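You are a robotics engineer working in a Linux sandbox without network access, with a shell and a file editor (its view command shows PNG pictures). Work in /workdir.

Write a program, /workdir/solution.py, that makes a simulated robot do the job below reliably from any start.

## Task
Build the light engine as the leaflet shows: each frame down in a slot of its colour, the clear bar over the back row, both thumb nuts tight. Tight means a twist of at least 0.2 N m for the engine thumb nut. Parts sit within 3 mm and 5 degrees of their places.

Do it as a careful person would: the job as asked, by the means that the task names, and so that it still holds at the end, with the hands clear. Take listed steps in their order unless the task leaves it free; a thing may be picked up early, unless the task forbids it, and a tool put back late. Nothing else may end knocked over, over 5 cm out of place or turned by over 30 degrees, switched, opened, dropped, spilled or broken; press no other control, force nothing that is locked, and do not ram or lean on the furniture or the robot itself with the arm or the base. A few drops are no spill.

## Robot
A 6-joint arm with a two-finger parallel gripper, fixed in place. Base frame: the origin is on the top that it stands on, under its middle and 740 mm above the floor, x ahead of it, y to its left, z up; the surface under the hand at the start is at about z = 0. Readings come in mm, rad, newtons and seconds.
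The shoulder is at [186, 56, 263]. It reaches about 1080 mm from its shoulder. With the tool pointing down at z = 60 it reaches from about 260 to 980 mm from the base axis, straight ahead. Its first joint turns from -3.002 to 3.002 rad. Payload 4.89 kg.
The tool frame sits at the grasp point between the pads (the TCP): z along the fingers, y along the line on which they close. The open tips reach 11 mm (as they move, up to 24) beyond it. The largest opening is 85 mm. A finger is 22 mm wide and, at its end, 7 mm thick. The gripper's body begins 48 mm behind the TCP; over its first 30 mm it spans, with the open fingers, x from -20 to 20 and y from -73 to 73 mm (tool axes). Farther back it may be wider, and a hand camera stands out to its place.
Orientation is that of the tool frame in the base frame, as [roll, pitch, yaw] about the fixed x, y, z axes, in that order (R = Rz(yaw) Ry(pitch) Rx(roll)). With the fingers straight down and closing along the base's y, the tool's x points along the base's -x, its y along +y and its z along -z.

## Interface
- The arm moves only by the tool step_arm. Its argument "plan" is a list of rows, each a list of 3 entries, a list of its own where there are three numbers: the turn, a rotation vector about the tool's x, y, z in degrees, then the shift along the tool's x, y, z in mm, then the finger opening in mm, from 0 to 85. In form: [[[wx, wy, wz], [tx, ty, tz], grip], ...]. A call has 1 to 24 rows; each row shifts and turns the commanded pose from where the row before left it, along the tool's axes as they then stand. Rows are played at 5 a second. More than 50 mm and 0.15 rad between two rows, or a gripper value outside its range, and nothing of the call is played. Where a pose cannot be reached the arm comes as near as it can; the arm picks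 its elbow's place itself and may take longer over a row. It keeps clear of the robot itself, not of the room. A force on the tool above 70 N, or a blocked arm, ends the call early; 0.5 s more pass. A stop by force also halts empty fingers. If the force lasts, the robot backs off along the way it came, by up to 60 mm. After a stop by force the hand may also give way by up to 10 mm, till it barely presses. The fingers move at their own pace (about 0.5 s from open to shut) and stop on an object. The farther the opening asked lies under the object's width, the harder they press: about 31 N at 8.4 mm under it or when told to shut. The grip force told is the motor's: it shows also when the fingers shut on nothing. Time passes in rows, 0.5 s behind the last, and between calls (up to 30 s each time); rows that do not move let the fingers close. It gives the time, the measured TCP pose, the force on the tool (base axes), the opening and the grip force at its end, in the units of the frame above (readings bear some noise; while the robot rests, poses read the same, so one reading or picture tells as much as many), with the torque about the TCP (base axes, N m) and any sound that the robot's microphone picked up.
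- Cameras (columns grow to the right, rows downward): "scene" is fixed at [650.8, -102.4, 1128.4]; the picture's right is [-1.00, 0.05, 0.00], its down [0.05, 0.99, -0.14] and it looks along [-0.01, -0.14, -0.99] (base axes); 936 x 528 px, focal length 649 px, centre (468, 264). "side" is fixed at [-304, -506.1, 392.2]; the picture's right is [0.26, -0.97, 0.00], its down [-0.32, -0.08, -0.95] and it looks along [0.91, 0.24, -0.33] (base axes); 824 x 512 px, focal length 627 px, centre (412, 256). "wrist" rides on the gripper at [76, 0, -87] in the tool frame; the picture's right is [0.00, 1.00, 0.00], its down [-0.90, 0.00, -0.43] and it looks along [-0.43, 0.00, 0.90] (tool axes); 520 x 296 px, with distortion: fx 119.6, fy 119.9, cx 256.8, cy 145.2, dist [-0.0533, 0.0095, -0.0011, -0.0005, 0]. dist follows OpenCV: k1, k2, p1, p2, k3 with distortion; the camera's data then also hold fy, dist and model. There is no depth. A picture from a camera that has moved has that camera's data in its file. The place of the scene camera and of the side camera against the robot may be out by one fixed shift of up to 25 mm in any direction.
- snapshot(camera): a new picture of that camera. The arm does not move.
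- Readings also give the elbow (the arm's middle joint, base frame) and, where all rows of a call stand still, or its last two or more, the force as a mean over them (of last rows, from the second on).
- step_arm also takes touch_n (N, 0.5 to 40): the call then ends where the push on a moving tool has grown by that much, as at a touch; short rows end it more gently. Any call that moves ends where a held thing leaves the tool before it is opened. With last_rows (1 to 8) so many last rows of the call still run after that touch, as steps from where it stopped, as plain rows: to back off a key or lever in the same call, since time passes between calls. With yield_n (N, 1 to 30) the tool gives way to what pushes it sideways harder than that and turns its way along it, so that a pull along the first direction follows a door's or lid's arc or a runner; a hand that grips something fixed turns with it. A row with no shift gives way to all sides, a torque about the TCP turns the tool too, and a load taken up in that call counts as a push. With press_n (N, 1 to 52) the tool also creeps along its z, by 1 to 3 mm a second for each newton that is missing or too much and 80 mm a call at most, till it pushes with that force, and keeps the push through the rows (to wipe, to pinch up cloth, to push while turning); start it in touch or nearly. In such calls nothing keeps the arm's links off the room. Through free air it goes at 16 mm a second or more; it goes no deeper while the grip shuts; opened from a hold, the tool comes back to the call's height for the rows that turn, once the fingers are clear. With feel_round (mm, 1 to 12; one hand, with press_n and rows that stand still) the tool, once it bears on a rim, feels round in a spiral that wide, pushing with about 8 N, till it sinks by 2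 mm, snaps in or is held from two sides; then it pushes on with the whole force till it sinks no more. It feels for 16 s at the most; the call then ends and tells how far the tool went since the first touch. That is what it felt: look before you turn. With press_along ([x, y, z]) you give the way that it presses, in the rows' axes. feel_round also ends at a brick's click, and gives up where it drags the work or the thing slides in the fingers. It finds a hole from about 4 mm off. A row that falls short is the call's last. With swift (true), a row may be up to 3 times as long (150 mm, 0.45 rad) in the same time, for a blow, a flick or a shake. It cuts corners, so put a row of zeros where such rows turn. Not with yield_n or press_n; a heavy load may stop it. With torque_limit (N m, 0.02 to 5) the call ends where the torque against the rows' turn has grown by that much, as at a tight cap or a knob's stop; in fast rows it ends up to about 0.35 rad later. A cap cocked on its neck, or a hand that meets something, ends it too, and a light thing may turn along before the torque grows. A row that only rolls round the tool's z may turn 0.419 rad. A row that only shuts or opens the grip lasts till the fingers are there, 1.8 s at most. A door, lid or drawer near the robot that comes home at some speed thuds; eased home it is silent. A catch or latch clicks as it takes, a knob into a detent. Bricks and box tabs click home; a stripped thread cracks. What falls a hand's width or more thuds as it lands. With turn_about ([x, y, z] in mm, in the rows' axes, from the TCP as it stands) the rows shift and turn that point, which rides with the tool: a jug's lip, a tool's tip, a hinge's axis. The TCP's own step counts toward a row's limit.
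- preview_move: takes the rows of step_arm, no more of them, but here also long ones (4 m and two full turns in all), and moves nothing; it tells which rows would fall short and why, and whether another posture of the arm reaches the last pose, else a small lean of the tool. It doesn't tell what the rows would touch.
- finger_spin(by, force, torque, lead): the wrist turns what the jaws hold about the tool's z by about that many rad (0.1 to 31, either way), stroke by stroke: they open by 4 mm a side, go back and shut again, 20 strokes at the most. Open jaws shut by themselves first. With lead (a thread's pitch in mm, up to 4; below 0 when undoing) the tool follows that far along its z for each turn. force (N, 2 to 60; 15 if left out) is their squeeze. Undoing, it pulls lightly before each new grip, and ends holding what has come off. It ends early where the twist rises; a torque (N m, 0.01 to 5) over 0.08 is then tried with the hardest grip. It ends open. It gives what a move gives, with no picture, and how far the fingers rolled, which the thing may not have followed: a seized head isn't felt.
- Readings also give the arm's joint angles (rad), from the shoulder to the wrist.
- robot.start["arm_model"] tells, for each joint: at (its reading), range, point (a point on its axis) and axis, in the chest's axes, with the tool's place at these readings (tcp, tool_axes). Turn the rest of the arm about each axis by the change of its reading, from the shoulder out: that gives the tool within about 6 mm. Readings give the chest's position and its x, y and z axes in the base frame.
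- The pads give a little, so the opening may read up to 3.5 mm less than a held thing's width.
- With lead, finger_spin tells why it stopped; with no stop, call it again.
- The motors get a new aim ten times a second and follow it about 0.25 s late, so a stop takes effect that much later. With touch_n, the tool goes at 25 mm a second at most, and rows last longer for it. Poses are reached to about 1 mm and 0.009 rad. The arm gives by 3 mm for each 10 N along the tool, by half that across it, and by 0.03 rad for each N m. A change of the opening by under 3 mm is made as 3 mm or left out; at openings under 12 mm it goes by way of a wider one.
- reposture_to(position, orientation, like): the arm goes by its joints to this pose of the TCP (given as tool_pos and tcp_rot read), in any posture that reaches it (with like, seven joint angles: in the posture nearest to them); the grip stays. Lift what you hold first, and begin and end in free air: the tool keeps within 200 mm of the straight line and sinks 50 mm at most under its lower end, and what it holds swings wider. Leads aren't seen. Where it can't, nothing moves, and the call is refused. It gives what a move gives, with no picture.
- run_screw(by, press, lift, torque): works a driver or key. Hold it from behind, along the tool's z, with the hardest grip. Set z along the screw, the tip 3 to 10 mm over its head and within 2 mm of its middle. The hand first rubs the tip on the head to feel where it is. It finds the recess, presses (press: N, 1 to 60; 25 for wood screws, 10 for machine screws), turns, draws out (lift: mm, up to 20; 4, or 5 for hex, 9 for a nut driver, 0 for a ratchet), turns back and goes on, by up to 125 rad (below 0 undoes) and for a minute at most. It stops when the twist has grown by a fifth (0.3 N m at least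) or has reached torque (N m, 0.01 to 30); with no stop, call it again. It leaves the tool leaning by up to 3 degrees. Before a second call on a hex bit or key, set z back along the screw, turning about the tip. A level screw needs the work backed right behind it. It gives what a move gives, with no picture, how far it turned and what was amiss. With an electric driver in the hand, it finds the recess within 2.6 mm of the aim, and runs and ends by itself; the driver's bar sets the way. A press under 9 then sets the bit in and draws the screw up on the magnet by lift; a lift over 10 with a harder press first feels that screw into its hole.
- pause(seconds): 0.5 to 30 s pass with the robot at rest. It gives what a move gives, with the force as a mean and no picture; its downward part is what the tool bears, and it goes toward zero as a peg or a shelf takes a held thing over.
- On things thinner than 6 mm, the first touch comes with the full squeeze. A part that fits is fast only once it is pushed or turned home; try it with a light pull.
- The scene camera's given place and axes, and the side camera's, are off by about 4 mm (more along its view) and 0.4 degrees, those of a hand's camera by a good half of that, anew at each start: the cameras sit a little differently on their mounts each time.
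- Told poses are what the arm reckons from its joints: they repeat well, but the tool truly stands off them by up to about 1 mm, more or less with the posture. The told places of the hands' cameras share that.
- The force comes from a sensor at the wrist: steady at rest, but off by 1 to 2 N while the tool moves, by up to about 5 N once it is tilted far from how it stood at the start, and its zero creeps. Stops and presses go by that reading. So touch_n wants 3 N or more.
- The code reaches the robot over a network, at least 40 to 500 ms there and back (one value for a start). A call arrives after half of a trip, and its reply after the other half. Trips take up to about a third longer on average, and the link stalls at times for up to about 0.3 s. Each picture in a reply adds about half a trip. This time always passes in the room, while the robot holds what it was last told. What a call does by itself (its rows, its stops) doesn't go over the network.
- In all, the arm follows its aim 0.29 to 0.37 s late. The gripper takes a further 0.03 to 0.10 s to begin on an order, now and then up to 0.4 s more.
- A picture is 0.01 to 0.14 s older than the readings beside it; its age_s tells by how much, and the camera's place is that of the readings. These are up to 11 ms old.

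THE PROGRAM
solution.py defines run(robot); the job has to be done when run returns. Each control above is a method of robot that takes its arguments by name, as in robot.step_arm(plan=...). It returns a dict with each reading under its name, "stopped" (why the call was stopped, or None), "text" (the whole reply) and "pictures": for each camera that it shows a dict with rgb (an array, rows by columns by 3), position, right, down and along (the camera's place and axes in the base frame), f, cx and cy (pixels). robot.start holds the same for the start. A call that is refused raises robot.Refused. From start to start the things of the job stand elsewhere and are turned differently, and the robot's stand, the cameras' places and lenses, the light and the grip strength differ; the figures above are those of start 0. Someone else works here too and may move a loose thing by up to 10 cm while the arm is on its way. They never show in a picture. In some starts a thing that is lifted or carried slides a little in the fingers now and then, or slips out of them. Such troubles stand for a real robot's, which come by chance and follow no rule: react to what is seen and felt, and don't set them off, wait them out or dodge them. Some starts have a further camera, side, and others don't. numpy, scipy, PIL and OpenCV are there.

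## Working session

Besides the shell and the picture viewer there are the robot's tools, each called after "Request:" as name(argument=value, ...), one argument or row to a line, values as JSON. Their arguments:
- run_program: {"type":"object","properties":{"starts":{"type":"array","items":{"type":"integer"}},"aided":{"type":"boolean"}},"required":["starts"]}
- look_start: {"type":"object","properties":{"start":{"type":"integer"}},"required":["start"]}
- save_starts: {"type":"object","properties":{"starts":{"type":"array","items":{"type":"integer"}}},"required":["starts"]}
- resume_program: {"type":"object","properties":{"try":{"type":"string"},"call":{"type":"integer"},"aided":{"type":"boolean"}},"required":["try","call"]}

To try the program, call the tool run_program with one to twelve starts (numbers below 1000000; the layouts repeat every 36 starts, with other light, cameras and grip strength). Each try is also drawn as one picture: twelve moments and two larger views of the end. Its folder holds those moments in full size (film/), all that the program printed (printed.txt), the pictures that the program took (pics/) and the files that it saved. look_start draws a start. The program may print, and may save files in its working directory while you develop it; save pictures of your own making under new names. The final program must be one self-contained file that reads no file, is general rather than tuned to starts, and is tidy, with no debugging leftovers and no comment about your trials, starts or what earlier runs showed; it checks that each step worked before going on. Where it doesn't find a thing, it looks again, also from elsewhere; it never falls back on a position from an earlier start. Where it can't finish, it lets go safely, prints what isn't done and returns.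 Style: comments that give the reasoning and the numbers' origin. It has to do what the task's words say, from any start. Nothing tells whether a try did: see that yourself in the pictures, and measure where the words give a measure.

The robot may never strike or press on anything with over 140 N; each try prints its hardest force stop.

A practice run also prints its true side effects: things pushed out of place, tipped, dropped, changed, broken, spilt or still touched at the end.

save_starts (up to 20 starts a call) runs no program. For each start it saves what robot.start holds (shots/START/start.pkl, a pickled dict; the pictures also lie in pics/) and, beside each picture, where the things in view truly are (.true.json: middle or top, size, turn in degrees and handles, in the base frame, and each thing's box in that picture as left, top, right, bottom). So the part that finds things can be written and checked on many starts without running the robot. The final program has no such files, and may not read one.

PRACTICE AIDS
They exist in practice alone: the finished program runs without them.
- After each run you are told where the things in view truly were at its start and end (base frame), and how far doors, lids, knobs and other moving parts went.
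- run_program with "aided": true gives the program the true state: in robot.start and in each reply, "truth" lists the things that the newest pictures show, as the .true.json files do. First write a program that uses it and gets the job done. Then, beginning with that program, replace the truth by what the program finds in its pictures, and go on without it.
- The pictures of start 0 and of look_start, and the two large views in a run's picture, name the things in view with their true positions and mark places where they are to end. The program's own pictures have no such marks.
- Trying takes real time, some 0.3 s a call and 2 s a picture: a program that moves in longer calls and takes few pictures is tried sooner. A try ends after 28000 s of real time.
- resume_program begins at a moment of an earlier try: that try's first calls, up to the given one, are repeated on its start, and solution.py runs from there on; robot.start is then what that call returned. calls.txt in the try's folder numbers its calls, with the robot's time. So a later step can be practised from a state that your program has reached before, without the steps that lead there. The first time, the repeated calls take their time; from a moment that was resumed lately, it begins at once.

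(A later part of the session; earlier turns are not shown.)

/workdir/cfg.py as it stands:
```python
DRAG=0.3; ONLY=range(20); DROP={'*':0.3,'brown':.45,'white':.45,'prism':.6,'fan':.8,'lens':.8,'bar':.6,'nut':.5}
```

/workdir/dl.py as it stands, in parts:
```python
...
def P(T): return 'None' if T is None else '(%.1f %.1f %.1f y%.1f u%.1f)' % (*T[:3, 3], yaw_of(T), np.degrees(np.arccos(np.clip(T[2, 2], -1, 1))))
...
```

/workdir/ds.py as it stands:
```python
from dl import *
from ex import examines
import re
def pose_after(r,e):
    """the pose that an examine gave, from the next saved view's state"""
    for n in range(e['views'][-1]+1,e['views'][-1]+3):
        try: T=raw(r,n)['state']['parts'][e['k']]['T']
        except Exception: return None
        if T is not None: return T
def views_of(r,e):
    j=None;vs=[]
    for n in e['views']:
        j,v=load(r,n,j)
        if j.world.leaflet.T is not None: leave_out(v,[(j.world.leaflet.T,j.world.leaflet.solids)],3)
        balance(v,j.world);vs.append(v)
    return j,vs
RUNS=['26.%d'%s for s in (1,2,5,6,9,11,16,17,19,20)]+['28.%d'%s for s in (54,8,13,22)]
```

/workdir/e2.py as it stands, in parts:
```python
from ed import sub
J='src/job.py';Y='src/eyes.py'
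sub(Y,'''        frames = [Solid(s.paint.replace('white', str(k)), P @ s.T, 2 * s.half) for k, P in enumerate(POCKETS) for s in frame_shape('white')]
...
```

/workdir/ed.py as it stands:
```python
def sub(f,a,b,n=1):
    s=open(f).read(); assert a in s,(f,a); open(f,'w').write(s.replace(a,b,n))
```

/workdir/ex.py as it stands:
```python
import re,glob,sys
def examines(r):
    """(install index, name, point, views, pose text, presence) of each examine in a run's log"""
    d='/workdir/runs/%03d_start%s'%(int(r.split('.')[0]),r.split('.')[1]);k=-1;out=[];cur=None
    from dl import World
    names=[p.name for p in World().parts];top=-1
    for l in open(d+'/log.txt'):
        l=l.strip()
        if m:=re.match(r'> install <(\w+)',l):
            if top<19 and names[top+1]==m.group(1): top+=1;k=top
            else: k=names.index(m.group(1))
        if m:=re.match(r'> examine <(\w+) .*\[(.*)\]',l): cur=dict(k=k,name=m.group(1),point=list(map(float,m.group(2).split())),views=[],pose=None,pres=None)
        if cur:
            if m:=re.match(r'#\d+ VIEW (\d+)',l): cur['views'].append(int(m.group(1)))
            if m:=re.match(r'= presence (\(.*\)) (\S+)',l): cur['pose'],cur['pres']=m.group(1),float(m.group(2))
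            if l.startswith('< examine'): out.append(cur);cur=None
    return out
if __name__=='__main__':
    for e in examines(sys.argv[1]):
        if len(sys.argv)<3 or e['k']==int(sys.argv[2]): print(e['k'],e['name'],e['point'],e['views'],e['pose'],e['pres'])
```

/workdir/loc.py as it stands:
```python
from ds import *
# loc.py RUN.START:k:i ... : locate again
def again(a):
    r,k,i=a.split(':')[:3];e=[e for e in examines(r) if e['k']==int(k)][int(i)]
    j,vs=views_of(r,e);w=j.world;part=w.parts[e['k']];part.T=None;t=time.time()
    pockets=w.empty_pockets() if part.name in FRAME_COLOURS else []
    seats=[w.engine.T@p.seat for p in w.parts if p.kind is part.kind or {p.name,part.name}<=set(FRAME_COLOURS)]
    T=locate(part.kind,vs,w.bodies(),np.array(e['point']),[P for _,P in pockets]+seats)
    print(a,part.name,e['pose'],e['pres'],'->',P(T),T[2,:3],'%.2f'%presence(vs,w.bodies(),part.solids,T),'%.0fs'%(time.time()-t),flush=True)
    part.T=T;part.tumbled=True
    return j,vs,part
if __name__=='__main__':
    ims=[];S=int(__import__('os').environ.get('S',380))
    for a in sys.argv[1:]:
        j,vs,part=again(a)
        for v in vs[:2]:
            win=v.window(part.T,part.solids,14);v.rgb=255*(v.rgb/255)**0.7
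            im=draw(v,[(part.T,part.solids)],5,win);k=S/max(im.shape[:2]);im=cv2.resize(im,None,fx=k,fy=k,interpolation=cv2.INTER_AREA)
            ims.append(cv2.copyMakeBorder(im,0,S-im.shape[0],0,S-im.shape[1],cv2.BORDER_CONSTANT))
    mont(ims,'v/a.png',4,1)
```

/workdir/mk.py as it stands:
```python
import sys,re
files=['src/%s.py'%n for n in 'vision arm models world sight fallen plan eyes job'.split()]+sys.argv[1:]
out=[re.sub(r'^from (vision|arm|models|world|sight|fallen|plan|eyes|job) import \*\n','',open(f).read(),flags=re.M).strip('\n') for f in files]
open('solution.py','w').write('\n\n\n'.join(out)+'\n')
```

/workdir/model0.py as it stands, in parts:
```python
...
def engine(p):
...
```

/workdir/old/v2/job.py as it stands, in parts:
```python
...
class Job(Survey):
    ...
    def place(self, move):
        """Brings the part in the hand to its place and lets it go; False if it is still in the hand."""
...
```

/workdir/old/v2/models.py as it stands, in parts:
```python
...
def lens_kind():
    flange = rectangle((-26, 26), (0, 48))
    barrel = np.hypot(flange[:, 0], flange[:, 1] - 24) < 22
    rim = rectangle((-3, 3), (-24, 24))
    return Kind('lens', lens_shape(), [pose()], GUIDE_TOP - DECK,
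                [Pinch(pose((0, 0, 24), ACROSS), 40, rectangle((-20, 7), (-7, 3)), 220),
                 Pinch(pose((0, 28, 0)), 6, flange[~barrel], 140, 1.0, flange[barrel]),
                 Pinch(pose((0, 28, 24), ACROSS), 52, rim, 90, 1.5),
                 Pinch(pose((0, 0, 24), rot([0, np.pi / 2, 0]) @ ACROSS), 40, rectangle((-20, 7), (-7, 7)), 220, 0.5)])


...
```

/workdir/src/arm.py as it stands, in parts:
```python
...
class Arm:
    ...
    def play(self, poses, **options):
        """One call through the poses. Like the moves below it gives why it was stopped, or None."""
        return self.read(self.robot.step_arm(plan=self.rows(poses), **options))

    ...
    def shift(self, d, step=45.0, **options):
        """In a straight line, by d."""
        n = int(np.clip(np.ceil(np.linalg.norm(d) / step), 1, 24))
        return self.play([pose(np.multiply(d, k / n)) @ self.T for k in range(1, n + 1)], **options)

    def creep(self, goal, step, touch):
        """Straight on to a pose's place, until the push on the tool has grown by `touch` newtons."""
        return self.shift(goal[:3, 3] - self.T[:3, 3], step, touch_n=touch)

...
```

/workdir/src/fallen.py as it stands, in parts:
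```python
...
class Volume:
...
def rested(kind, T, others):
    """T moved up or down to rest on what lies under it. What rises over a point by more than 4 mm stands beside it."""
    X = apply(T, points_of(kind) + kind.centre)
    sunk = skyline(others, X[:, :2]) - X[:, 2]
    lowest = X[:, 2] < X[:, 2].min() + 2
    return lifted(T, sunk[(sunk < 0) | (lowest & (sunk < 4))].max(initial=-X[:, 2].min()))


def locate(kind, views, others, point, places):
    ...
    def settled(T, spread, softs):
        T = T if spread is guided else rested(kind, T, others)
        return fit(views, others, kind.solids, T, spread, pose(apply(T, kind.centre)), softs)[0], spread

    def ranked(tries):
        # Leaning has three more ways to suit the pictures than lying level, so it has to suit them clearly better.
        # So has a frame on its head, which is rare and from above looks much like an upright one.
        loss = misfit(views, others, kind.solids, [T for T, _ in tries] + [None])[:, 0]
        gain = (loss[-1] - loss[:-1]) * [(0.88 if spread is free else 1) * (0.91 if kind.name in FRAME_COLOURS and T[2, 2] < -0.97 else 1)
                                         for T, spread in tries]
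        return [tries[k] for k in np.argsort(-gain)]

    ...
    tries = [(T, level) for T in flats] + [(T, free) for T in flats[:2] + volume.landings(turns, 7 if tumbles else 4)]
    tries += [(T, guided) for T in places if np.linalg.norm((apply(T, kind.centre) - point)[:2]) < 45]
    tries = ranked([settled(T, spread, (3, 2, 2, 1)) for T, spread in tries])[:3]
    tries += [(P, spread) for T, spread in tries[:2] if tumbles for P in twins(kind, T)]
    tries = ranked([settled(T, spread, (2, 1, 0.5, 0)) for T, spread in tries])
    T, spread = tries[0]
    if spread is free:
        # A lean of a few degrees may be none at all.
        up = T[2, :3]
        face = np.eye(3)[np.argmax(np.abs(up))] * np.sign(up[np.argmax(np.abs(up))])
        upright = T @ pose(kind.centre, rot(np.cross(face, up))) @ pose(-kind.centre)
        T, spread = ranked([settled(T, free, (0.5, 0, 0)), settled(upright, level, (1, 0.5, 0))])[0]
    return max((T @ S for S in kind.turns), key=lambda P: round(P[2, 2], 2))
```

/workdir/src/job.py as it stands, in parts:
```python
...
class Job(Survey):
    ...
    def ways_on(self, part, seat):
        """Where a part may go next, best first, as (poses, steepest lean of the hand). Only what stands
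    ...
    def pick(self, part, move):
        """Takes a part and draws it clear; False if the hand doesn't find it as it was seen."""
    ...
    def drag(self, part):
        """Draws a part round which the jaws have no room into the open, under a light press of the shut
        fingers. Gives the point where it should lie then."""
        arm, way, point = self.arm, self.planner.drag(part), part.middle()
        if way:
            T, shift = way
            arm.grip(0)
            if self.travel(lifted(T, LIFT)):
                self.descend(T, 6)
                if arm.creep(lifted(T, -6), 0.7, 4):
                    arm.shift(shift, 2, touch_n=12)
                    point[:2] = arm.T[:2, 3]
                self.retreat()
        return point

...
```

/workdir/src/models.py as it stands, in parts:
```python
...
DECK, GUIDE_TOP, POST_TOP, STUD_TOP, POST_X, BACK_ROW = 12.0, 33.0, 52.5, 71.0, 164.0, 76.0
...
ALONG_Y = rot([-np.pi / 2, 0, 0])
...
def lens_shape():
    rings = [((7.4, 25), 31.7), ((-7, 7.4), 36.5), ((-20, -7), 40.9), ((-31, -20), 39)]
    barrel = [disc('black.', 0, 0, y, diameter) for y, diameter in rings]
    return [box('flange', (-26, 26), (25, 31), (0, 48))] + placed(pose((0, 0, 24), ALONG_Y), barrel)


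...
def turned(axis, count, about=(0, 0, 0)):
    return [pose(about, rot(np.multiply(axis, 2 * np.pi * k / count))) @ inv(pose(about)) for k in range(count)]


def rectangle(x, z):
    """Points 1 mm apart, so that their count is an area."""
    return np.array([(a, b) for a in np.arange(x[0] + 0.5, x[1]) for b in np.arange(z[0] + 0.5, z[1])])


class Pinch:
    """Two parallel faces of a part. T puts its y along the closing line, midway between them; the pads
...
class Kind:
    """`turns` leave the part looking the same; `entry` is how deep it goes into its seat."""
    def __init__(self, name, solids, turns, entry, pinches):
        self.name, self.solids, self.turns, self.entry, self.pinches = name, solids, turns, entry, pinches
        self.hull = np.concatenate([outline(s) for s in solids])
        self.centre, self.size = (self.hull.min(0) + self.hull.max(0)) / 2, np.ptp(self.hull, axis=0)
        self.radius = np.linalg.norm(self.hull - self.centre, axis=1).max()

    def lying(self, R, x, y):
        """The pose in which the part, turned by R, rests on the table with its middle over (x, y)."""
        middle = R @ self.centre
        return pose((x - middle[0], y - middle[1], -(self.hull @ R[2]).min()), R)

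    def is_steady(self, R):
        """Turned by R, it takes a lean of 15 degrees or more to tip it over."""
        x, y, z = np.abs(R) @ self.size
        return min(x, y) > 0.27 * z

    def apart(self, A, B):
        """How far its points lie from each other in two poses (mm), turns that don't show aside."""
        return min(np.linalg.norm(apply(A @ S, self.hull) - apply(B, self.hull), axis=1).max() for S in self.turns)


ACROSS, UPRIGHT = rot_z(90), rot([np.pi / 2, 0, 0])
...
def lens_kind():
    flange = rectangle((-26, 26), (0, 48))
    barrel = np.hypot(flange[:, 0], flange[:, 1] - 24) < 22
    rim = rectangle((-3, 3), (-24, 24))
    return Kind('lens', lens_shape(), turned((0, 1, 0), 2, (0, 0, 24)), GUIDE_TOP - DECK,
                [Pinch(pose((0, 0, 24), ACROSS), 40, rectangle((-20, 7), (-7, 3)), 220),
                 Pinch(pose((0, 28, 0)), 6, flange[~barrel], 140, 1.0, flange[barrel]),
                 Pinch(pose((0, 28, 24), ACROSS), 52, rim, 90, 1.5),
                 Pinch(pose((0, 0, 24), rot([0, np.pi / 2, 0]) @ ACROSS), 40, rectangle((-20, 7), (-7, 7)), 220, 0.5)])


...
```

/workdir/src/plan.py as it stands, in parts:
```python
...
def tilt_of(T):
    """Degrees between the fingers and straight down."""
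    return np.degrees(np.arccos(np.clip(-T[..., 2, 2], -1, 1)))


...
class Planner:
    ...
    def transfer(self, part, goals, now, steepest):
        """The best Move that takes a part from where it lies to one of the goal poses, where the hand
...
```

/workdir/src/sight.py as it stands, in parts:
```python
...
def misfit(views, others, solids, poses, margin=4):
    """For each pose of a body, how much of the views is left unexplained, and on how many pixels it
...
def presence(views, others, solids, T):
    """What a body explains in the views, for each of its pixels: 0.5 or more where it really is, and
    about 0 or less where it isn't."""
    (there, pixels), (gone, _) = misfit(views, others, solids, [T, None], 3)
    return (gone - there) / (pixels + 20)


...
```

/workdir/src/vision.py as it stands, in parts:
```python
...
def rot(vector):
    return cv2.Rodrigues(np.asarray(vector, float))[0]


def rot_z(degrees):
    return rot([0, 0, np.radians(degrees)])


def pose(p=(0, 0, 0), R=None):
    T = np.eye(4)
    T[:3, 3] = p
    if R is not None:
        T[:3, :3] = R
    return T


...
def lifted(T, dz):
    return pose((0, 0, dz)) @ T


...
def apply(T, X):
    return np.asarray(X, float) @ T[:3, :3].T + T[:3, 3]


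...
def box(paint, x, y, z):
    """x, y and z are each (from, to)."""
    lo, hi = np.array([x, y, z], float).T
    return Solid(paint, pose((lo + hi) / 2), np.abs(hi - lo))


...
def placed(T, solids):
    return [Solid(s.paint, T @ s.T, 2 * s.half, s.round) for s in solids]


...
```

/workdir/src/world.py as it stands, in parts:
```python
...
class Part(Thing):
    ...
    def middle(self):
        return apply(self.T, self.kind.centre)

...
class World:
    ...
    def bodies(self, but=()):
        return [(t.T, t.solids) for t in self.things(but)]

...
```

View /workdir/v/a.png

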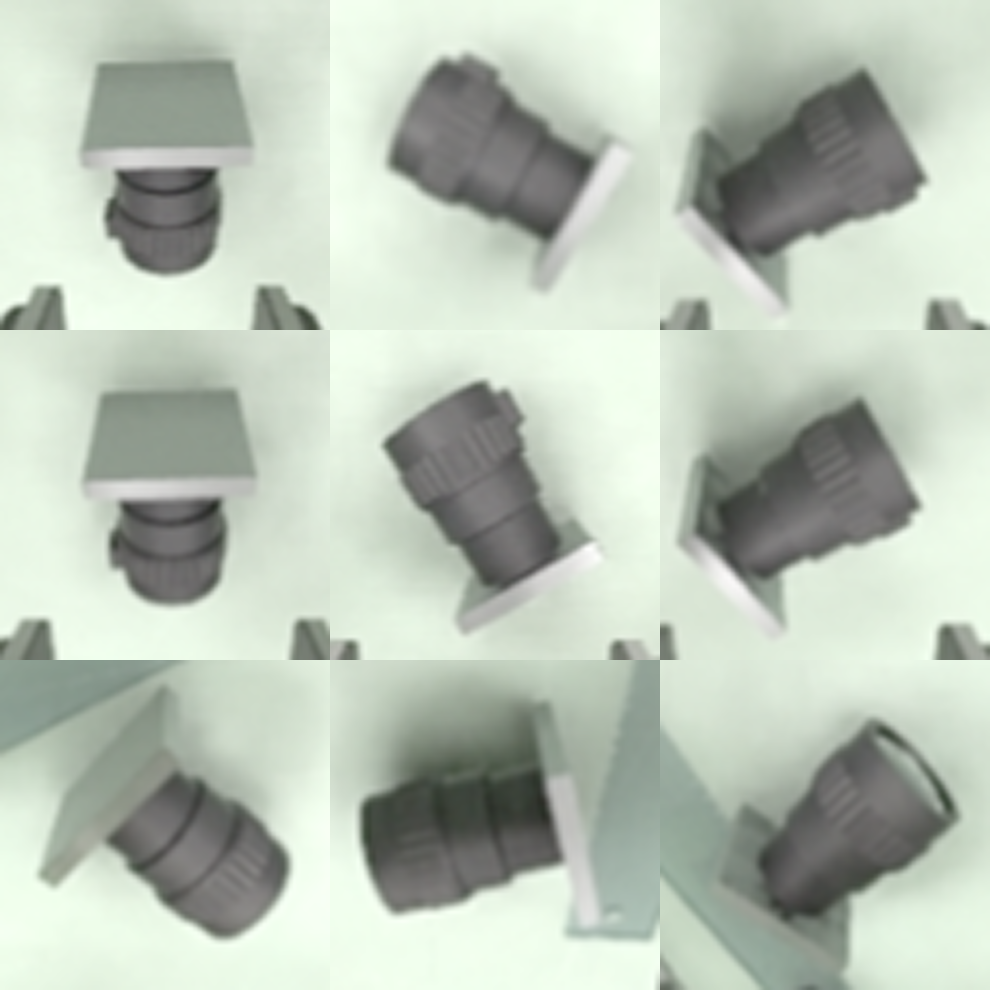

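```bash
cd /workdir && export OMP_NUM_THREADS=1 OPENBLAS_NUM_THREADS=1; cat > t46.py <<'E'
from ds import *
es=[e for e in examines('29.24') if e['k']==16]
data=[]
def shape(w,y0,y1,z0=0): return lens_shape()[:5]+[box('black.',(-w,w),(y0,y1),(z0,7))]
for e in (es[1],es[4]):
    j,vs=views_of('29.24',e);part=j.world.parts[16];part.T=None;others=j.world.bodies()
    best=[]
    for roll in (90,-90,0,180):
        T=pose((981,73.5,23),rot_z(137)@rot((.13*(roll!=0),0,0))@rot((0,np.radians(roll),0)))@pose((0,0,-24))
        S=shape(6,-26,-16)
        T=fit(vs,others,S,T,(6,6,3,12,12,12),pose(apply(T,(0,0,24))),(3,2,1,.5,0,0))[0]
        best.append((presence(vs,others,S,T),roll,T));print(roll,'%.2f'%best[-1][0],P(T),T[2,:3].round(2).tolist(),apply(T,(0,0,24)))
    data.append((vs,others,max(best,key=lambda b:b[0])[2]))
def cost(p): return sum(misfit(vs,o,shape(*p),[T],6)[0,0] for vs,o,T in data)
p=np.array([6,-26,-16,0.]);c=cost(p)
for st in (2,1,.5):
    while True:
        tr=[p+s*st*d for d in np.eye(4) for s in(1,-1)];cs=[cost(q) for q in tr]
        if min(cs)>=c: break
        c,p=min(cs),tr[int(np.argmin(cs))]
    print(p,c)
E
timeout 550 python3 t46.py
```

```text
90 2.42 (998.4 57.0 23.1 y-134.0 u89.9) [-0.99, 0.11, 0.0] [980.86  73.3   23.19]
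-90 2.30 (963.9 89.7 23.2 y43.9 u90.3) [0.99, 0.1, -0.0] [981.26  73.14  23.06]
0 2.24 (978.2 72.1 0.2 y136.7 u6.9) [0.05, 0.11, 0.99] [980.88  73.14  24.  ]
180 2.23 (982.8 75.5 47.5 y-43.2 u172.2) [0.01, 0.14, -0.99] [980.8   72.95  23.72]
90 2.24 (997.9 57.9 22.9 y-137.7 u89.4) [-0.99, 0.1, 0.01] [979.98  73.88  23.11]
-90 2.16 (962.6 89.7 23.1 y47.1 u90.1) [0.99, 0.11, -0.0] [980.37  73.55  23.09]
0 2.02 (976.8 73.1 0.1 y137.7 u7.8) [0.08, 0.11, 0.99] [980.02  73.67  23.92]
180 2.06 (982.2 75.7 47.6 y-41.8 u172.0) [-0.01, 0.14, -0.99] [979.9   73.33  23.87]
[  6. -26. -14.   0.] 10920.957763671875
[  5. -26. -13.   0.] 10892.626831054688
[  5.  -26.  -12.5   0. ] 10890.1591796875
```

```bash
cd /workdir && export OMP_NUM_THREADS=1 OPENBLAS_NUM_THREADS=1; head -22 src/vision.py; python3 - <<'E'
from ed import sub
sub('src/models.py','''    return [box('flange', (-26, 26), (25, 31), (0, 48))] + placed(pose((0, 0, 24), ALONG_Y), barrel)
''','''    foot = box('black.', (-5, 5), (-26, -13), (0, 6))
    return [box('flange', (-26, 26), (25, 31), (0, 48)), foot] + placed(pose((0, 0, 24), ALONG_Y), barrel)
''')
sub('src/models.py','''    return Kind('lens', lens_shape(), turned((0, 1, 0), 2, (0, 0, 24)), GUIDE_TOP - DECK,
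''','''    return Kind('lens', lens_shape(), [pose()], GUIDE_TOP - DECK,
''')
sub('src/models.py','''                 Pinch(pose((0, 0, 24), rot([0, np.pi / 2, 0]) @ ACROSS), 40, rectangle((-20, 7), (-7, 7)), 220, 0.5)])
''','''                 Pinch(pose((0, 0, 22), rot([0, np.pi / 2, 0]) @ ACROSS), 44, rectangle((-22, -10), (-5, 5)), 120, 0.5)])
''')
sub('src/models.py','''    def is_steady(self, R):
''','''    def tipped(self, T):
        """T turned about the part's middle until that facet of its hull is level which lies under the middle."""
        normals, heights = self.facets[:, :3], -self.facets @ np.r_[self.centre, 1]
        down = normals[np.argmax(normals @ -T[2, :3] / heights)]
        return self.turned_up(T, -down)

    def turned_up(self, T, axis):
        """T turned about the part's middle, by as little as it takes to make one of its directions point up."""
        return T @ pose(self.centre, Rotation.align_vectors(T[2, :3], axis)[0].as_matrix()) @ pose(-self.centre)

    def is_steady(self, R):
''')
sub('src/models.py','''        self.radius = np.linalg.norm(self.hull - self.centre, axis=1).max()
''','''        self.radius = np.linalg.norm(self.hull - self.centre, axis=1).max()
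        self.facets = ConvexHull(self.hull).equations
''')
E
python3 -c "import scipy;print(scipy.__version__)"; grep -n "def outline" -A12 src/vision.py
```

```text
"""Builds the light engine: the prism, 14 frames, the fan and the lens, then the clear bar and two thumb nuts.

Every thing is modelled by a few boxes and discs. Its pose is found by drawing the model into a camera's
picture and moving it until the two agree. The engine, which is bolted down, also serves to calibrate the
cameras. Each part is then moved by the same cycle: choose a grip that has room at both ends, look from
just above, take it, look at it over its seat, lower it by touch, let go, and look whether it is down.
A part that falls is sought, stood upright on the bare table if need be, and taken again.

Lengths are in mm. Poses are 4 x 4 matrices, in the base frame unless another is named.
"""
import contextlib
import functools
import itertools

import cv2
import numpy as np
from scipy.optimize import least_squares, linear_sum_assignment
from scipy.spatial.transform import Rotation


# ---------------------------------------------------------------------------------------------
# Poses and solids.
1.16.1
100:def outline(solid):
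101-    """The points whose convex hull is the solid."""
102-    return apply(solid.T, (RIMS if solid.round else CORNERS) * solid.half)
103-
104-
105-# ---------------------------------------------------------------------------------------------
106-# Drawing models, and comparing the drawing with a picture.
107-# ---------------------------------------------------------------------------------------------
108-
109-class View:
110-    """A picture with its camera's pose T and lens; `valid` weighs its pixels."""
111-    _rays = {}
112-
```

```bash
cd /workdir && export OMP_NUM_THREADS=1 OPENBLAS_NUM_THREADS=1; python3 - <<'E'
from ed import sub
sub('src/vision.py','from scipy.spatial.transform','from scipy.spatial import ConvexHull\nfrom scipy.spatial.transform')
sub('src/fallen.py','''        T = T if spread is guided else rested(kind, T, others)
''','''        if spread is not guided:
            T = rested(kind, kind.tipped(T) if spread is level else T, others)
''')
sub('src/fallen.py','''        up = T[2, :3]
        face = np.eye(3)[np.argmax(np.abs(up))] * np.sign(up[np.argmax(np.abs(up))])
        upright = T @ pose(kind.centre, rot(np.cross(face, up))) @ pose(-kind.centre)
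        T, spread = ranked([settled(T, free, (0.5, 0, 0)), settled(upright, level, (1, 0.5, 0))])[0]
''','''        square = kind.turned_up(T, max((R[2] for R in RESTS), key=lambda axis: axis @ T[2, :3]))
        T, spread = ranked([settled(T, free, (0.5, 0, 0)), settled(square, level, (1, 0.5, 0))])[0]
''')
sub('src/job.py','''                if arm.creep(lifted(T, -6), 0.7, 4):
                    arm.shift(shift, 2, touch_n=12)
''','''                if arm.creep(lifted(T, -6), 0.7, 4):
                    arm.play([arm.T] * 3, press_n=5)
                    arm.shift(shift, 2, press_n=5, touch_n=12)
''')
E
cat > t47.py <<'E'
from ds import *
import glob,os
for d in sorted(glob.glob('runs/02[4-9]_*')):
    r='%d.%s'%(int(d[5:8]),d.split('start')[1])
    try: es=[e for e in examines(r) if e['k']==16]
    except Exception: continue
    for i,e in enumerate(es):
        if e['pres'] and e['pres']>0.45: print('%s:16:%d'%(r,i),e['pose'],e['pres'])
E
python3 t47.py
```

```text
24.10:16:0 (1023.0 -216.1 48.2 y-94.0 u180.0) 2.43
24.10:16:1 (1028.2 -228.6 0.0 y118.4 u0.0) 2.51
24.12:16:0 (578.4 -365.5 1.6 y-2.4 u0.0) 1.91
24.14:16:0 (422.9 -287.5 8.7 y-120.2 u0.0) 1.17
26.1:16:0 (1028.9 -69.6 48.0 y46.3 u180.0) 2.88
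26.1:16:1 (1028.8 -69.6 0.0 y-133.8 u0.0) 2.86
26.1:16:2 (1028.8 -69.5 48.0 y46.2 u180.0) 2.85
26.1:16:3 (1028.9 -69.7 -0.0 y-133.9 u0.0) 2.73
26.1:16:4 (1028.4 -69.7 -0.0 y-134.1 u0.0) 2.74
26.1:16:5 (1028.8 -69.6 0.0 y-134.0 u0.0) 2.72
26.1:16:6 (1028.9 -69.6 -0.0 y-133.9 u0.0) 2.81
26.1:16:7 (1028.9 -69.5 -0.0 y-134.0 u0.0) 2.78
26.1:16:8 (1028.7 -69.8 48.0 y45.9 u180.0) 2.77
26.1:16:9 (1028.8 -69.5 48.0 y46.0 u180.0) 2.73
26.1:16:10 (1028.8 -69.4 48.0 y46.0 u180.0) 2.71
26.1:16:11 (1028.6 -69.7 0.0 y-134.0 u0.0) 2.55
26.1:16:12 (1028.7 -69.7 48.0 y45.9 u180.0) 2.56
26.1:16:13 (1028.9 -69.6 -0.0 y-133.9 u0.0) 2.82
26.16:16:0 (796.3 -226.3 48.0 y94.5 u180.0) 1.86
26.16:16:1 (160.2 -550.4 31.0 y45.8 u90.0) 2.4
26.16:16:2 (246.9 -638.6 31.0 y44.2 u90.0) 2.42
26.16:16:3 (410.8 -651.9 48.0 y-90.6 u180.0) 2.1
26.16:16:4 (243.5 -605.2 31.0 y-134.3 u90.0) 2.47
26.16:16:5 (411.1 -653.1 48.0 y45.2 u180.0) 2.35
26.16:16:6 (242.9 -604.7 31.0 y-134.8 u90.0) 2.46
26.16:16:7 (410.6 -652.1 0.0 y-135.1 u0.0) 2.34
26.19:16:0 (614.9 -457.8 48.0 y2.9 u180.0) 2.49
26.19:16:1 (601.4 -451.0 0.0 y-162.3 u0.0) 2.34
26.2:16:0 (410.4 -261.4 25.7 y89.0 u89.9) 1.84
26.2:16:1 (92.6 -408.8 48.0 y-134.9 u180.0) 2.24
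26.2:16:2 (221.1 -396.8 31.0 y133.9 u90.0) 2.41
26.2:16:3 (183.5 -529.6 48.0 y-44.9 u180.0) 2.29
26.2:16:4 (186.6 -548.0 31.0 y-47.8 u90.0) 2.44
26.2:16:5 (208.4 -529.7 46.4 y132.8 u175.7) 2.45
26.2:16:6 (229.8 -511.8 31.0 y-45.4 u90.0) 1.51
26.2:16:7 (212.2 -380.8 46.4 y-179.5 u175.5) 2.42
26.2:16:8 (152.0 -388.9 48.0 y162.8 u180.0) 2.39
26.2:16:9 (199.5 -481.3 31.0 y134.5 u90.0) 2.48
26.2:16:10 (181.6 -619.2 48.0 y-44.9 u180.0) 2.14
26.2:16:11 (194.0 -605.1 31.0 y-46.2 u90.0) 2.47
26.2:16:12 (183.0 -679.1 48.0 y90.4 u180.0) 2.17
26.2:16:13 (229.3 -482.5 31.0 y133.7 u90.0) 2.47
26.20:16:0 (239.2 -488.4 0.0 y-68.6 u0.0) 2.41
26.20:16:1 (240.0 -500.2 48.0 y122.5 u180.0) 2.5
26.20:16:2 (43.9 -664.7 31.0 y-47.5 u90.0) 2.57
26.20:16:3 (179.2 -467.0 48.0 y134.7 u180.0) 2.54
26.20:16:4 (41.5 -603.6 31.0 y-47.8 u90.0) 2.45
26.20:16:5 (71.1 -564.3 31.0 y149.4 u90.0) 2.46
26.20:16:6 (60.2 -438.0 -0.0 y88.8 u0.0) 2.04
26.20:16:7 (679.2 -313.1 36.5 y42.4 u90.0) 0.49
26.20:16:8 (683.2 -271.0 30.1 y-81.1 u94.7) 1.35
26.20:16:9 (600.3 -196.7 48.0 y-5.5 u180.0) 2.31
26.20:16:10 (581.2 -211.9 31.0 y-47.6 u90.0) 2.5
26.20:16:11 (570.1 -197.5 48.0 y89.9 u180.0) 2.4
26.20:16:12 (553.6 -214.4 31.0 y-45.7 u90.0) 2.54
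26.20:16:13 (570.8 -197.4 48.0 y90.0 u180.0) 2.38
26.6:16:0 (735.5 -364.6 50.5 y-107.6 u175.8) 1.83
26.6:16:1 (283.2 -654.7 0.0 y27.4 u0.0) 2.36
26.9:16:0 (854.6 -216.5 31.0 y-87.8 u90.0) 2.17
26.9:16:1 (413.1 -578.9 31.0 y-134.4 u90.0) 2.58
26.9:16:2 (431.0 -595.4 48.0 y44.6 u180.0) 2.49
26.9:16:3 (208.3 -551.7 31.0 y46.1 u90.0) 2.48
26.9:16:4 (140.9 -457.3 0.0 y-17.6 u0.0) 2.37
26.9:16:5 (452.1 -402.5 31.0 y16.2 u90.0) 1.5
26.9:16:6 (280.0 -594.5 0.0 y0.7 u0.0) 2.51
26.9:16:7 (422.3 -478.9 48.0 y-154.9 u180.0) 2.54
26.9:16:8 (281.7 -618.4 31.0 y1.9 u90.0) 2.59
26.9:16:9 (310.3 -595.6 48.0 y-180.0 u180.0) 2.52
26.9:16:10 (221.8 -588.7 31.0 y3.2 u90.0) 2.54
26.9:16:11 (220.7 -565.3 48.0 y-179.4 u180.0) 2.5
26.9:16:12 (221.6 -588.9 31.0 y2.4 u90.0) 2.55
26.9:16:13 (220.2 -564.7 48.0 y-179.6 u180.0) 2.46
27.18:16:0 (981.5 -273.6 0.0 y-173.6 u0.0) 2.6
27.18:16:1 (981.6 -273.5 0.0 y-173.4 u0.0) 2.58
27.18:16:2 (981.7 -273.7 0.0 y-173.6 u0.0) 2.61
27.18:16:3 (981.6 -273.7 0.0 y-173.7 u0.0) 2.61
27.18:16:4 (981.5 -273.6 0.0 y-173.6 u0.0) 2.57
27.18:16:5 (981.6 -273.7 0.0 y-173.6 u0.0) 2.57
27.18:16:6 (981.7 -273.7 0.0 y-173.6 u0.0) 2.54
27.18:16:7 (981.4 -273.5 0.0 y-173.6 u0.0) 2.63
27.18:16:8 (981.5 -273.7 0.0 y-173.6 u0.0) 2.62
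27.18:16:9 (981.4 -273.7 0.0 y-173.5 u0.0) 2.59
27.18:16:10 (981.6 -273.4 0.0 y-173.6 u0.0) 2.64
27.18:16:11 (981.5 -273.5 0.0 y-173.6 u0.0) 2.62
27.18:16:12 (981.5 -273.6 0.0 y-173.8 u0.0) 2.59
27.18:16:13 (981.7 -273.5 0.0 y-173.7 u0.0) 2.6
27.18:16:14 (981.6 -273.6 0.0 y-173.6 u0.0) 2.58
27.18:16:15 (981.4 -273.6 0.0 y-173.8 u0.0) 2.62
28.13:16:0 (275.1 -174.1 0.0 y-148.8 u0.0) 2.31
28.54:16:0 (589.4 -340.4 4.2 y27.1 u0.0) 1.78
28.54:16:1 (609.7 -271.6 16.6 y0.7 u0.0) 1.46
29.23:16:0 (812.4 -194.8 18.0 y174.7 u0.0) 1.63
29.24:16:0 (983.1 72.7 -0.0 y136.1 u0.0) 2.1
29.24:16:1 (998.5 56.8 23.4 y-131.6 u90.1) 2.39
29.24:16:2 (981.3 73.8 -0.0 y136.9 u0.0) 1.94
29.24:16:3 (980.5 74.2 -0.0 y137.4 u0.0) 2.05
29.24:16:4 (998.0 57.8 23.0 y-139.4 u89.2) 2.23
29.24:16:5 (736.6 -323.4 -0.0 y31.3 u0.0) 2.08
```

```bash
cd /workdir && export OMP_NUM_THREADS=1 OPENBLAS_NUM_THREADS=1; cat > t48.py <<'E'
from loc import *
for a in sys.argv[1:]:
    j,vs,part=again(a);T=part.T;k=part.kind;part.T=None;o=j.world.bodies();out=[]
    for roll in (90,180,270):
        Q=k.tipped(T@pose(k.centre,rot((0,np.radians(roll),0)))@pose(-k.centre));Q=rested(k,Q,o)
        Q=fit(vs,o,k.solids,Q,(6,6,0,0,0,12),pose(apply(Q,k.centre)),(2,1,.5,0))[0];out.append(Q)
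    l=misfit(vs,o,k.solids,[T]+out+[None])[:,0];g=l[-1]-l[:-1];print('      rivals',(g[1:]/g[0]).round(3).tolist())
E
(timeout 560 python3 t48.py 29.24:16:{0,1,2,3,4,5} 26.2:16:{0,1,2,4,5,6,7} > o1.txt 2>&1 &  timeout 560 python3 t48.py 24.10:16:0 26.1:16:0 26.16:16:{0,1,2} 28.54:16:{0,1} 29.23:16:0 26.6:16:0 26.9:16:{0,1} 26.20:16:8 24.14:16:0 > o2.txt 2>&1; wait); cat o1.txt o2.txt | paste - - | sed 's/  */ /g; s/lens //' | cut -c1-200
```

```text
29.24:16:0 (983.1 72.7 -0.0 y136.1 u0.0) 2.1 -> (1000.1 55.7 22.9 y-134.6 u90.0) [-0.99 0.12 0. ] 2.38 24s	 rivals [0.87, 0.965, 0.884]
29.24:16:1 (998.5 56.8 23.4 y-131.6 u90.1) 2.39 -> (998.4 56.9 22.9 y-132.8 u90.0) [-0.99 0.12 -0. ] 2.41 20s	 rivals [0.868, 0.954, 0.865]
29.24:16:2 (981.3 73.8 -0.0 y136.9 u0.0) 1.94 -> (998.3 56.7 22.9 y-133.1 u90.0) [-0.99 0.12 0. ] 2.26 21s	 rivals [0.885, 0.958, 0.872]
29.24:16:3 (980.5 74.2 -0.0 y137.4 u0.0) 2.05 -> (997.7 57.8 22.9 y-131.7 u90.0) [-0.99 0.12 0. ] 2.32 21s	 rivals [0.914, 0.938, 0.881]
29.24:16:4 (998.0 57.8 23.0 y-139.4 u89.2) 2.23 -> (997.8 57.8 22.9 y-131.9 u90.0) [-0.99 0.12 -0. ] 2.23 20s	 rivals [0.868, 0.964, 0.855]
29.24:16:5 (736.6 -323.4 -0.0 y31.3 u0.0) 2.08 -> (736.7 -323.5 -0.0 y31.3 u0.0) [ 0. -0. 1.] 2.09 20s	 rivals [0.861, 0.884, 0.838]
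26.2:16:0 (410.4 -261.4 25.7 y89.0 u89.9) 1.84 -> (409.9 -261.1 26.9 y89.1 u90.0) [0.99 0.12 0. ] 1.66 20s	 rivals [0.806, 0.974, 0.915]
26.2:16:1 (92.6 -408.8 48.0 y-134.9 u180.0) 2.24 -> (92.6 -408.8 0.0 y45.1 u0.0) [ 0. -0. 1.] 2.24 18s	 rivals [0.817, 0.867, 0.841]
26.2:16:2 (221.1 -396.8 31.0 y133.9 u90.0) 2.41 -> (221.0 -396.9 31.0 y134.0 u90.0) [ 0. -1. -0.] 2.48 18s	 rivals [0.914, 0.95, 0.909]
26.2:16:4 (186.6 -548.0 31.0 y-47.8 u90.0) 2.44 -> (221.9 -515.7 31.0 y132.7 u90.0) [ 0. -1. -0.] 2.45 19s	 rivals [0.923, 0.957, 0.917]
26.2:16:5 (208.4 -529.7 46.4 y132.8 u175.7) 2.45 -> (208.4 -529.7 45.9 y132.8 u175.5) [ 0. 0.08 -1. ] 2.43 17s	 rivals [0.888, 0.86, 0.889]
26.2:16:6 (229.8 -511.8 31.0 y-45.4 u90.0) 1.51 -> (195.7 -545.5 31.0 y134.7 u90.0) [-0. 1. 0.] 1.54 17s	 rivals [0.743, 0.967, 0.75]
26.2:16:7 (212.2 -380.8 46.4 y-179.5 u175.5) 2.42 -> (212.2 -380.9 45.9 y-179.5 u175.5) [ 0. 0.08 -1. ] 2.44 18s	 rivals [0.867, 0.842, 0.865]
24.10:16:0 (1023.0 -216.1 48.2 y-94.0 u180.0) 2.43 -> (1023.0 -216.1 0.0 y86.0 u0.0) [0. 0. 1.] 2.41 26s	 rivals [0.701, 0.882, 0.711]
26.1:16:0 (1028.9 -69.6 48.0 y46.3 u180.0) 2.88 -> (1028.9 -69.6 0.0 y-133.7 u0.0) [ 0. -0. 1.] 2.88 20s	 rivals [0.886, 0.913, 0.898]
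26.16:16:0 (796.3 -226.3 48.0 y94.5 u180.0) 1.86 -> (796.3 -226.3 0.0 y-85.5 u0.0) [ 0. -0. 1.] 1.86 22s	 rivals [0.815, 0.84, 0.833]
26.16:16:1 (160.2 -550.4 31.0 y45.8 u90.0) 2.4 -> (125.8 -517.0 31.0 y-134.2 u90.0) [-0. -1. -0.] 2.40 20s	 rivals [0.933, 0.986, 0.924]
26.16:16:2 (246.9 -638.6 31.0 y44.2 u90.0) 2.42 -> (213.6 -604.2 31.0 y-136.0 u90.0) [ 0. -1. -0.] 2.44 18s	 rivals [0.912, 0.971, 0.912]
28.54:16:0 (589.4 -340.4 4.2 y27.1 u0.0) 1.78 -> (589.5 -340.4 4.2 y26.9 u0.0) [-0. -0. 1.] 1.78 19s	 rivals [0.728, 0.816, 0.773]
28.54:16:1 (609.7 -271.6 16.6 y0.7 u0.0) 1.46 -> (602.4 -270.3 62.4 y-96.4 u175.5) [ 0. 0.08 -1. ] 0.05 24s	 rivals [-0.13, 1.063, 0.073]
29.23:16:0 (812.4 -194.8 18.0 y174.7 u0.0) 1.63 -> (812.5 -195.3 19.0 y175.6 u0.0) [ 0. -0. 1.] 1.62 22s	 rivals [0.778, 0.88, 0.753]
26.6:16:0 (735.5 -364.6 50.5 y-107.6 u175.8) 1.83 -> (735.7 -364.6 49.9 y-107.4 u175.5) [-0. 0.08 -1. ] 1.80 20s	 rivals [0.864, 0.892, 0.859]
26.9:16:0 (854.6 -216.5 31.0 y-87.8 u90.0) 2.17 -> (854.8 -216.8 31.0 y-87.0 u90.0) [-0. -1. 0.] 2.23 19s	 rivals [0.917, 0.951, 0.918]
26.9:16:1 (413.1 -578.9 31.0 y-134.4 u90.0) 2.58 -> (413.5 -578.8 31.0 y-135.3 u90.0) [ 0. -1. -0.] 2.57 19s	 rivals [0.928, 0.985, 0.929]
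26.20:16:8 (683.2 -271.0 30.1 y-81.1 u94.7) 1.35 -> (668.3 -260.3 49.3 y-9.4 u153.5) [-0.35 0.28 -0.89] 1.57 20s	 rivals [0.954, 0.871, 0.959]
24.14:16:0 (422.9 -287.5 8.7 y-120.2 u0.0) 1.17 -> (422.4 -286.9 58.0 y60.2 u175.5) [-0. 0.08 -1. ] 1.30 21s	 rivals [0.805, 0.836, 0.827]
```

```bash
cd /workdir && export OMP_NUM_THREADS=1 OPENBLAS_NUM_THREADS=1; S=330 timeout 300 python3 loc.py 28.54:16:1 24.14:16:0 26.20:16:8 26.6:16:0
```

```text
28.54:16:1 lens (609.7 -271.6 16.6 y0.7 u0.0) 1.46 -> (602.4 -270.3 62.4 y-96.4 u175.5) [ 0.    0.08 -1.  ] 0.05 24s
24.14:16:0 lens (422.9 -287.5 8.7 y-120.2 u0.0) 1.17 -> (422.4 -286.9 58.0 y60.2 u175.5) [-0.    0.08 -1.  ] 1.30 20s
26.20:16:8 lens (683.2 -271.0 30.1 y-81.1 u94.7) 1.35 -> (668.3 -260.3 49.3 y-9.4 u153.5) [-0.35  0.28 -0.89] 1.57 19s
26.6:16:0 lens (735.5 -364.6 50.5 y-107.6 u175.8) 1.83 -> (735.7 -364.6 49.9 y-107.4 u175.5) [-0.    0.08 -1.  ] 1.80 19s
```

View /workdir/v/a.png

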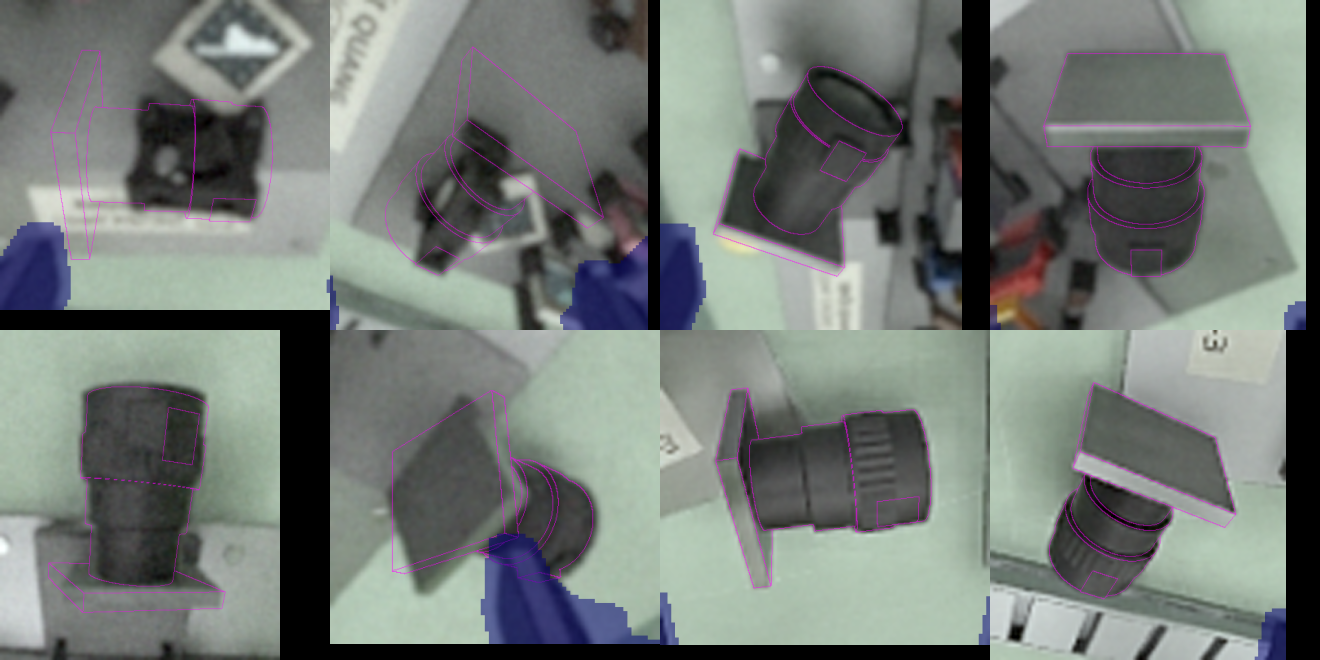

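```bash
cd /workdir && export OMP_NUM_THREADS=1 OPENBLAS_NUM_THREADS=1; cat > t49.py <<'E'
from ds import *
for r,xy in (('29.24',(737,-323)),('29.24',(981,73)),('29.23',(500,250))):
  e=[e for e in examines(r) if e['k']==16][0]
  j,vs=views_of(r,e);part=j.world.parts[16];k=part.kind;pl=j.planner;seat=j.world.engine.T@part.seat
  for i,R in enumerate(RESTS):
    part.T=k.lying(k.tipped(pose(R=rot_z(137)@R))[:3,:3],*xy);out=[];t=time.time()
    for n in range(5):
        m=next(filter(None,(g and pl.transfer(part,g,j.arm.T,s) for g,s in j.ways_on(part,seat))),None)
        if not m: out.append('NONE');break
        out.append('w%d:%d>%d %s'%(m.width,tilt_of(m.pick.T),tilt_of(m.place.T),np.round(m.target[2,:3]).astype(int)))
        if k.apart(m.target,seat)<1: out.append('SEAT');break
        c=apply(m.target,k.centre);part.T=k.lying(k.tipped(m.target)[:3,:3],*c[:2])
    print(r,xy,i,' '.join(out),'%.0fs'%(time.time()-t),flush=True)
E
timeout 570 python3 t49.py
```

```text
29.24 (737, -323) 0 w40:0>0 [0 0 1] SEAT 1s
29.24 (737, -323) 1 w40:67>22 [0 0 1] w40:0>0 [0 0 1] SEAT 3s
29.24 (737, -323) 2 w40:45>45 [0 0 1] w40:0>0 [0 0 1] SEAT 2s
29.24 (737, -323) 3 w6:45>45 [0 0 1] w40:0>0 [0 0 1] SEAT 1s
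29.24 (737, -323) 4 w6:30>59 [0 0 1] w40:0>0 [0 0 1] SEAT 1s
29.24 (737, -323) 5 w40:17>67 [0 1 0] w40:67>22 [0 0 1] w40:0>0 [0 0 1] SEAT 9s
29.24 (981, 73) 0 w40:7>7 [0 0 1] SEAT 1s
29.24 (981, 73) 1 w52:0>0 [0 1 0] w52:30>59 [0 0 1] w40:0>0 [0 0 1] SEAT 10s
29.24 (981, 73) 2 w40:45>45 [0 0 1] w40:0>0 [0 0 1] SEAT 2s
29.24 (981, 73) 3 w6:23>67 [0 0 1] w40:0>0 [0 0 1] SEAT 1s
29.24 (981, 73) 4 w44:8>14 [1 0 0] w6:45>45 [0 0 1] w40:0>0 [0 0 1] SEAT 6s
29.24 (981, 73) 5 w40:49>45 [ 0 -1  0] w40:44>45 [0 0 1] w40:0>0 [0 0 1] SEAT 7s
29.23 (500, 250) 0 w40:0>0 [0 0 1] SEAT 1s
29.23 (500, 250) 1 w52:30>59 [0 0 1] w40:0>0 [0 0 1] SEAT 4s
29.23 (500, 250) 2 w40:45>45 [0 0 1] w40:0>0 [0 0 1] SEAT 2s
29.23 (500, 250) 3 w6:45>45 [0 0 1] w40:0>0 [0 0 1] SEAT 2s
29.23 (500, 250) 4 w6:45>45 [0 0 1] w40:0>0 [0 0 1] SEAT 2s
29.23 (500, 250) 5 w40:17>67 [0 1 0] w40:67>22 [0 0 1] w40:0>0 [0 0 1] SEAT 9s
```

```bash
cd /workdir && export OMP_NUM_THREADS=1 OPENBLAS_NUM_THREADS=1; timeout 400 python3 loc.py 29.26:17:0 29.24:17:0 29.24:17:1 29.23:19:3 29.23:1:1 29.24:0:0 29.23:15:1 | cut -c1-170; python3 mk.py dev.py drop.py cfg.py && python3 -c "import solution"
```

```text
29.26:17:0 bar (641.1 -412.9 0.0 y175.5 u0.0) 1.4 -> (640.3 -420.3 17.8 y175.6 u123.5) [ 0.    0.83 -0.55] 3.04 21s
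29.24:17:0 bar (604.0 -80.8 35.0 y176.1 u73.7) 0.92 -> (604.0 -80.8 35.0 y176.1 u73.6) [0.01 0.96 0.28] 0.92 24s
29.24:17:1 bar (714.6 -371.1 17.1 y-43.7 u124.3) 3.12 -> (714.2 -370.8 17.8 y-43.7 u123.5) [-0.    0.83 -0.55] 3.05 14s
29.23:19:3 nut (449.1 261.1 12.7 y137.4 u90.0) 2.19 -> (449.1 261.1 12.7 y137.5 u90.0) [-0.26 -0.97  0.  ] 2.12 4s
29.23:1:1 red (561.4 330.9 3.0 y-141.5 u90.0) 3.15 -> (561.4 330.9 3.0 y-141.5 u90.0) [ 0. -1. -0.] 3.15 5s
29.24:0:0 prism (613.6 -231.6 15.0 y136.5 u90.0) 1.36 -> (613.6 -231.6 15.1 y136.4 u90.8) [ 0.   -1.   -0.01] 1.36 8s
29.23:15:1 fan (464.0 294.6 6.0 y-135.8 u90.0) 2.65 -> (464.0 294.6 6.0 y-135.8 u90.0) [-0. -1. -0.] 2.65 5s
```

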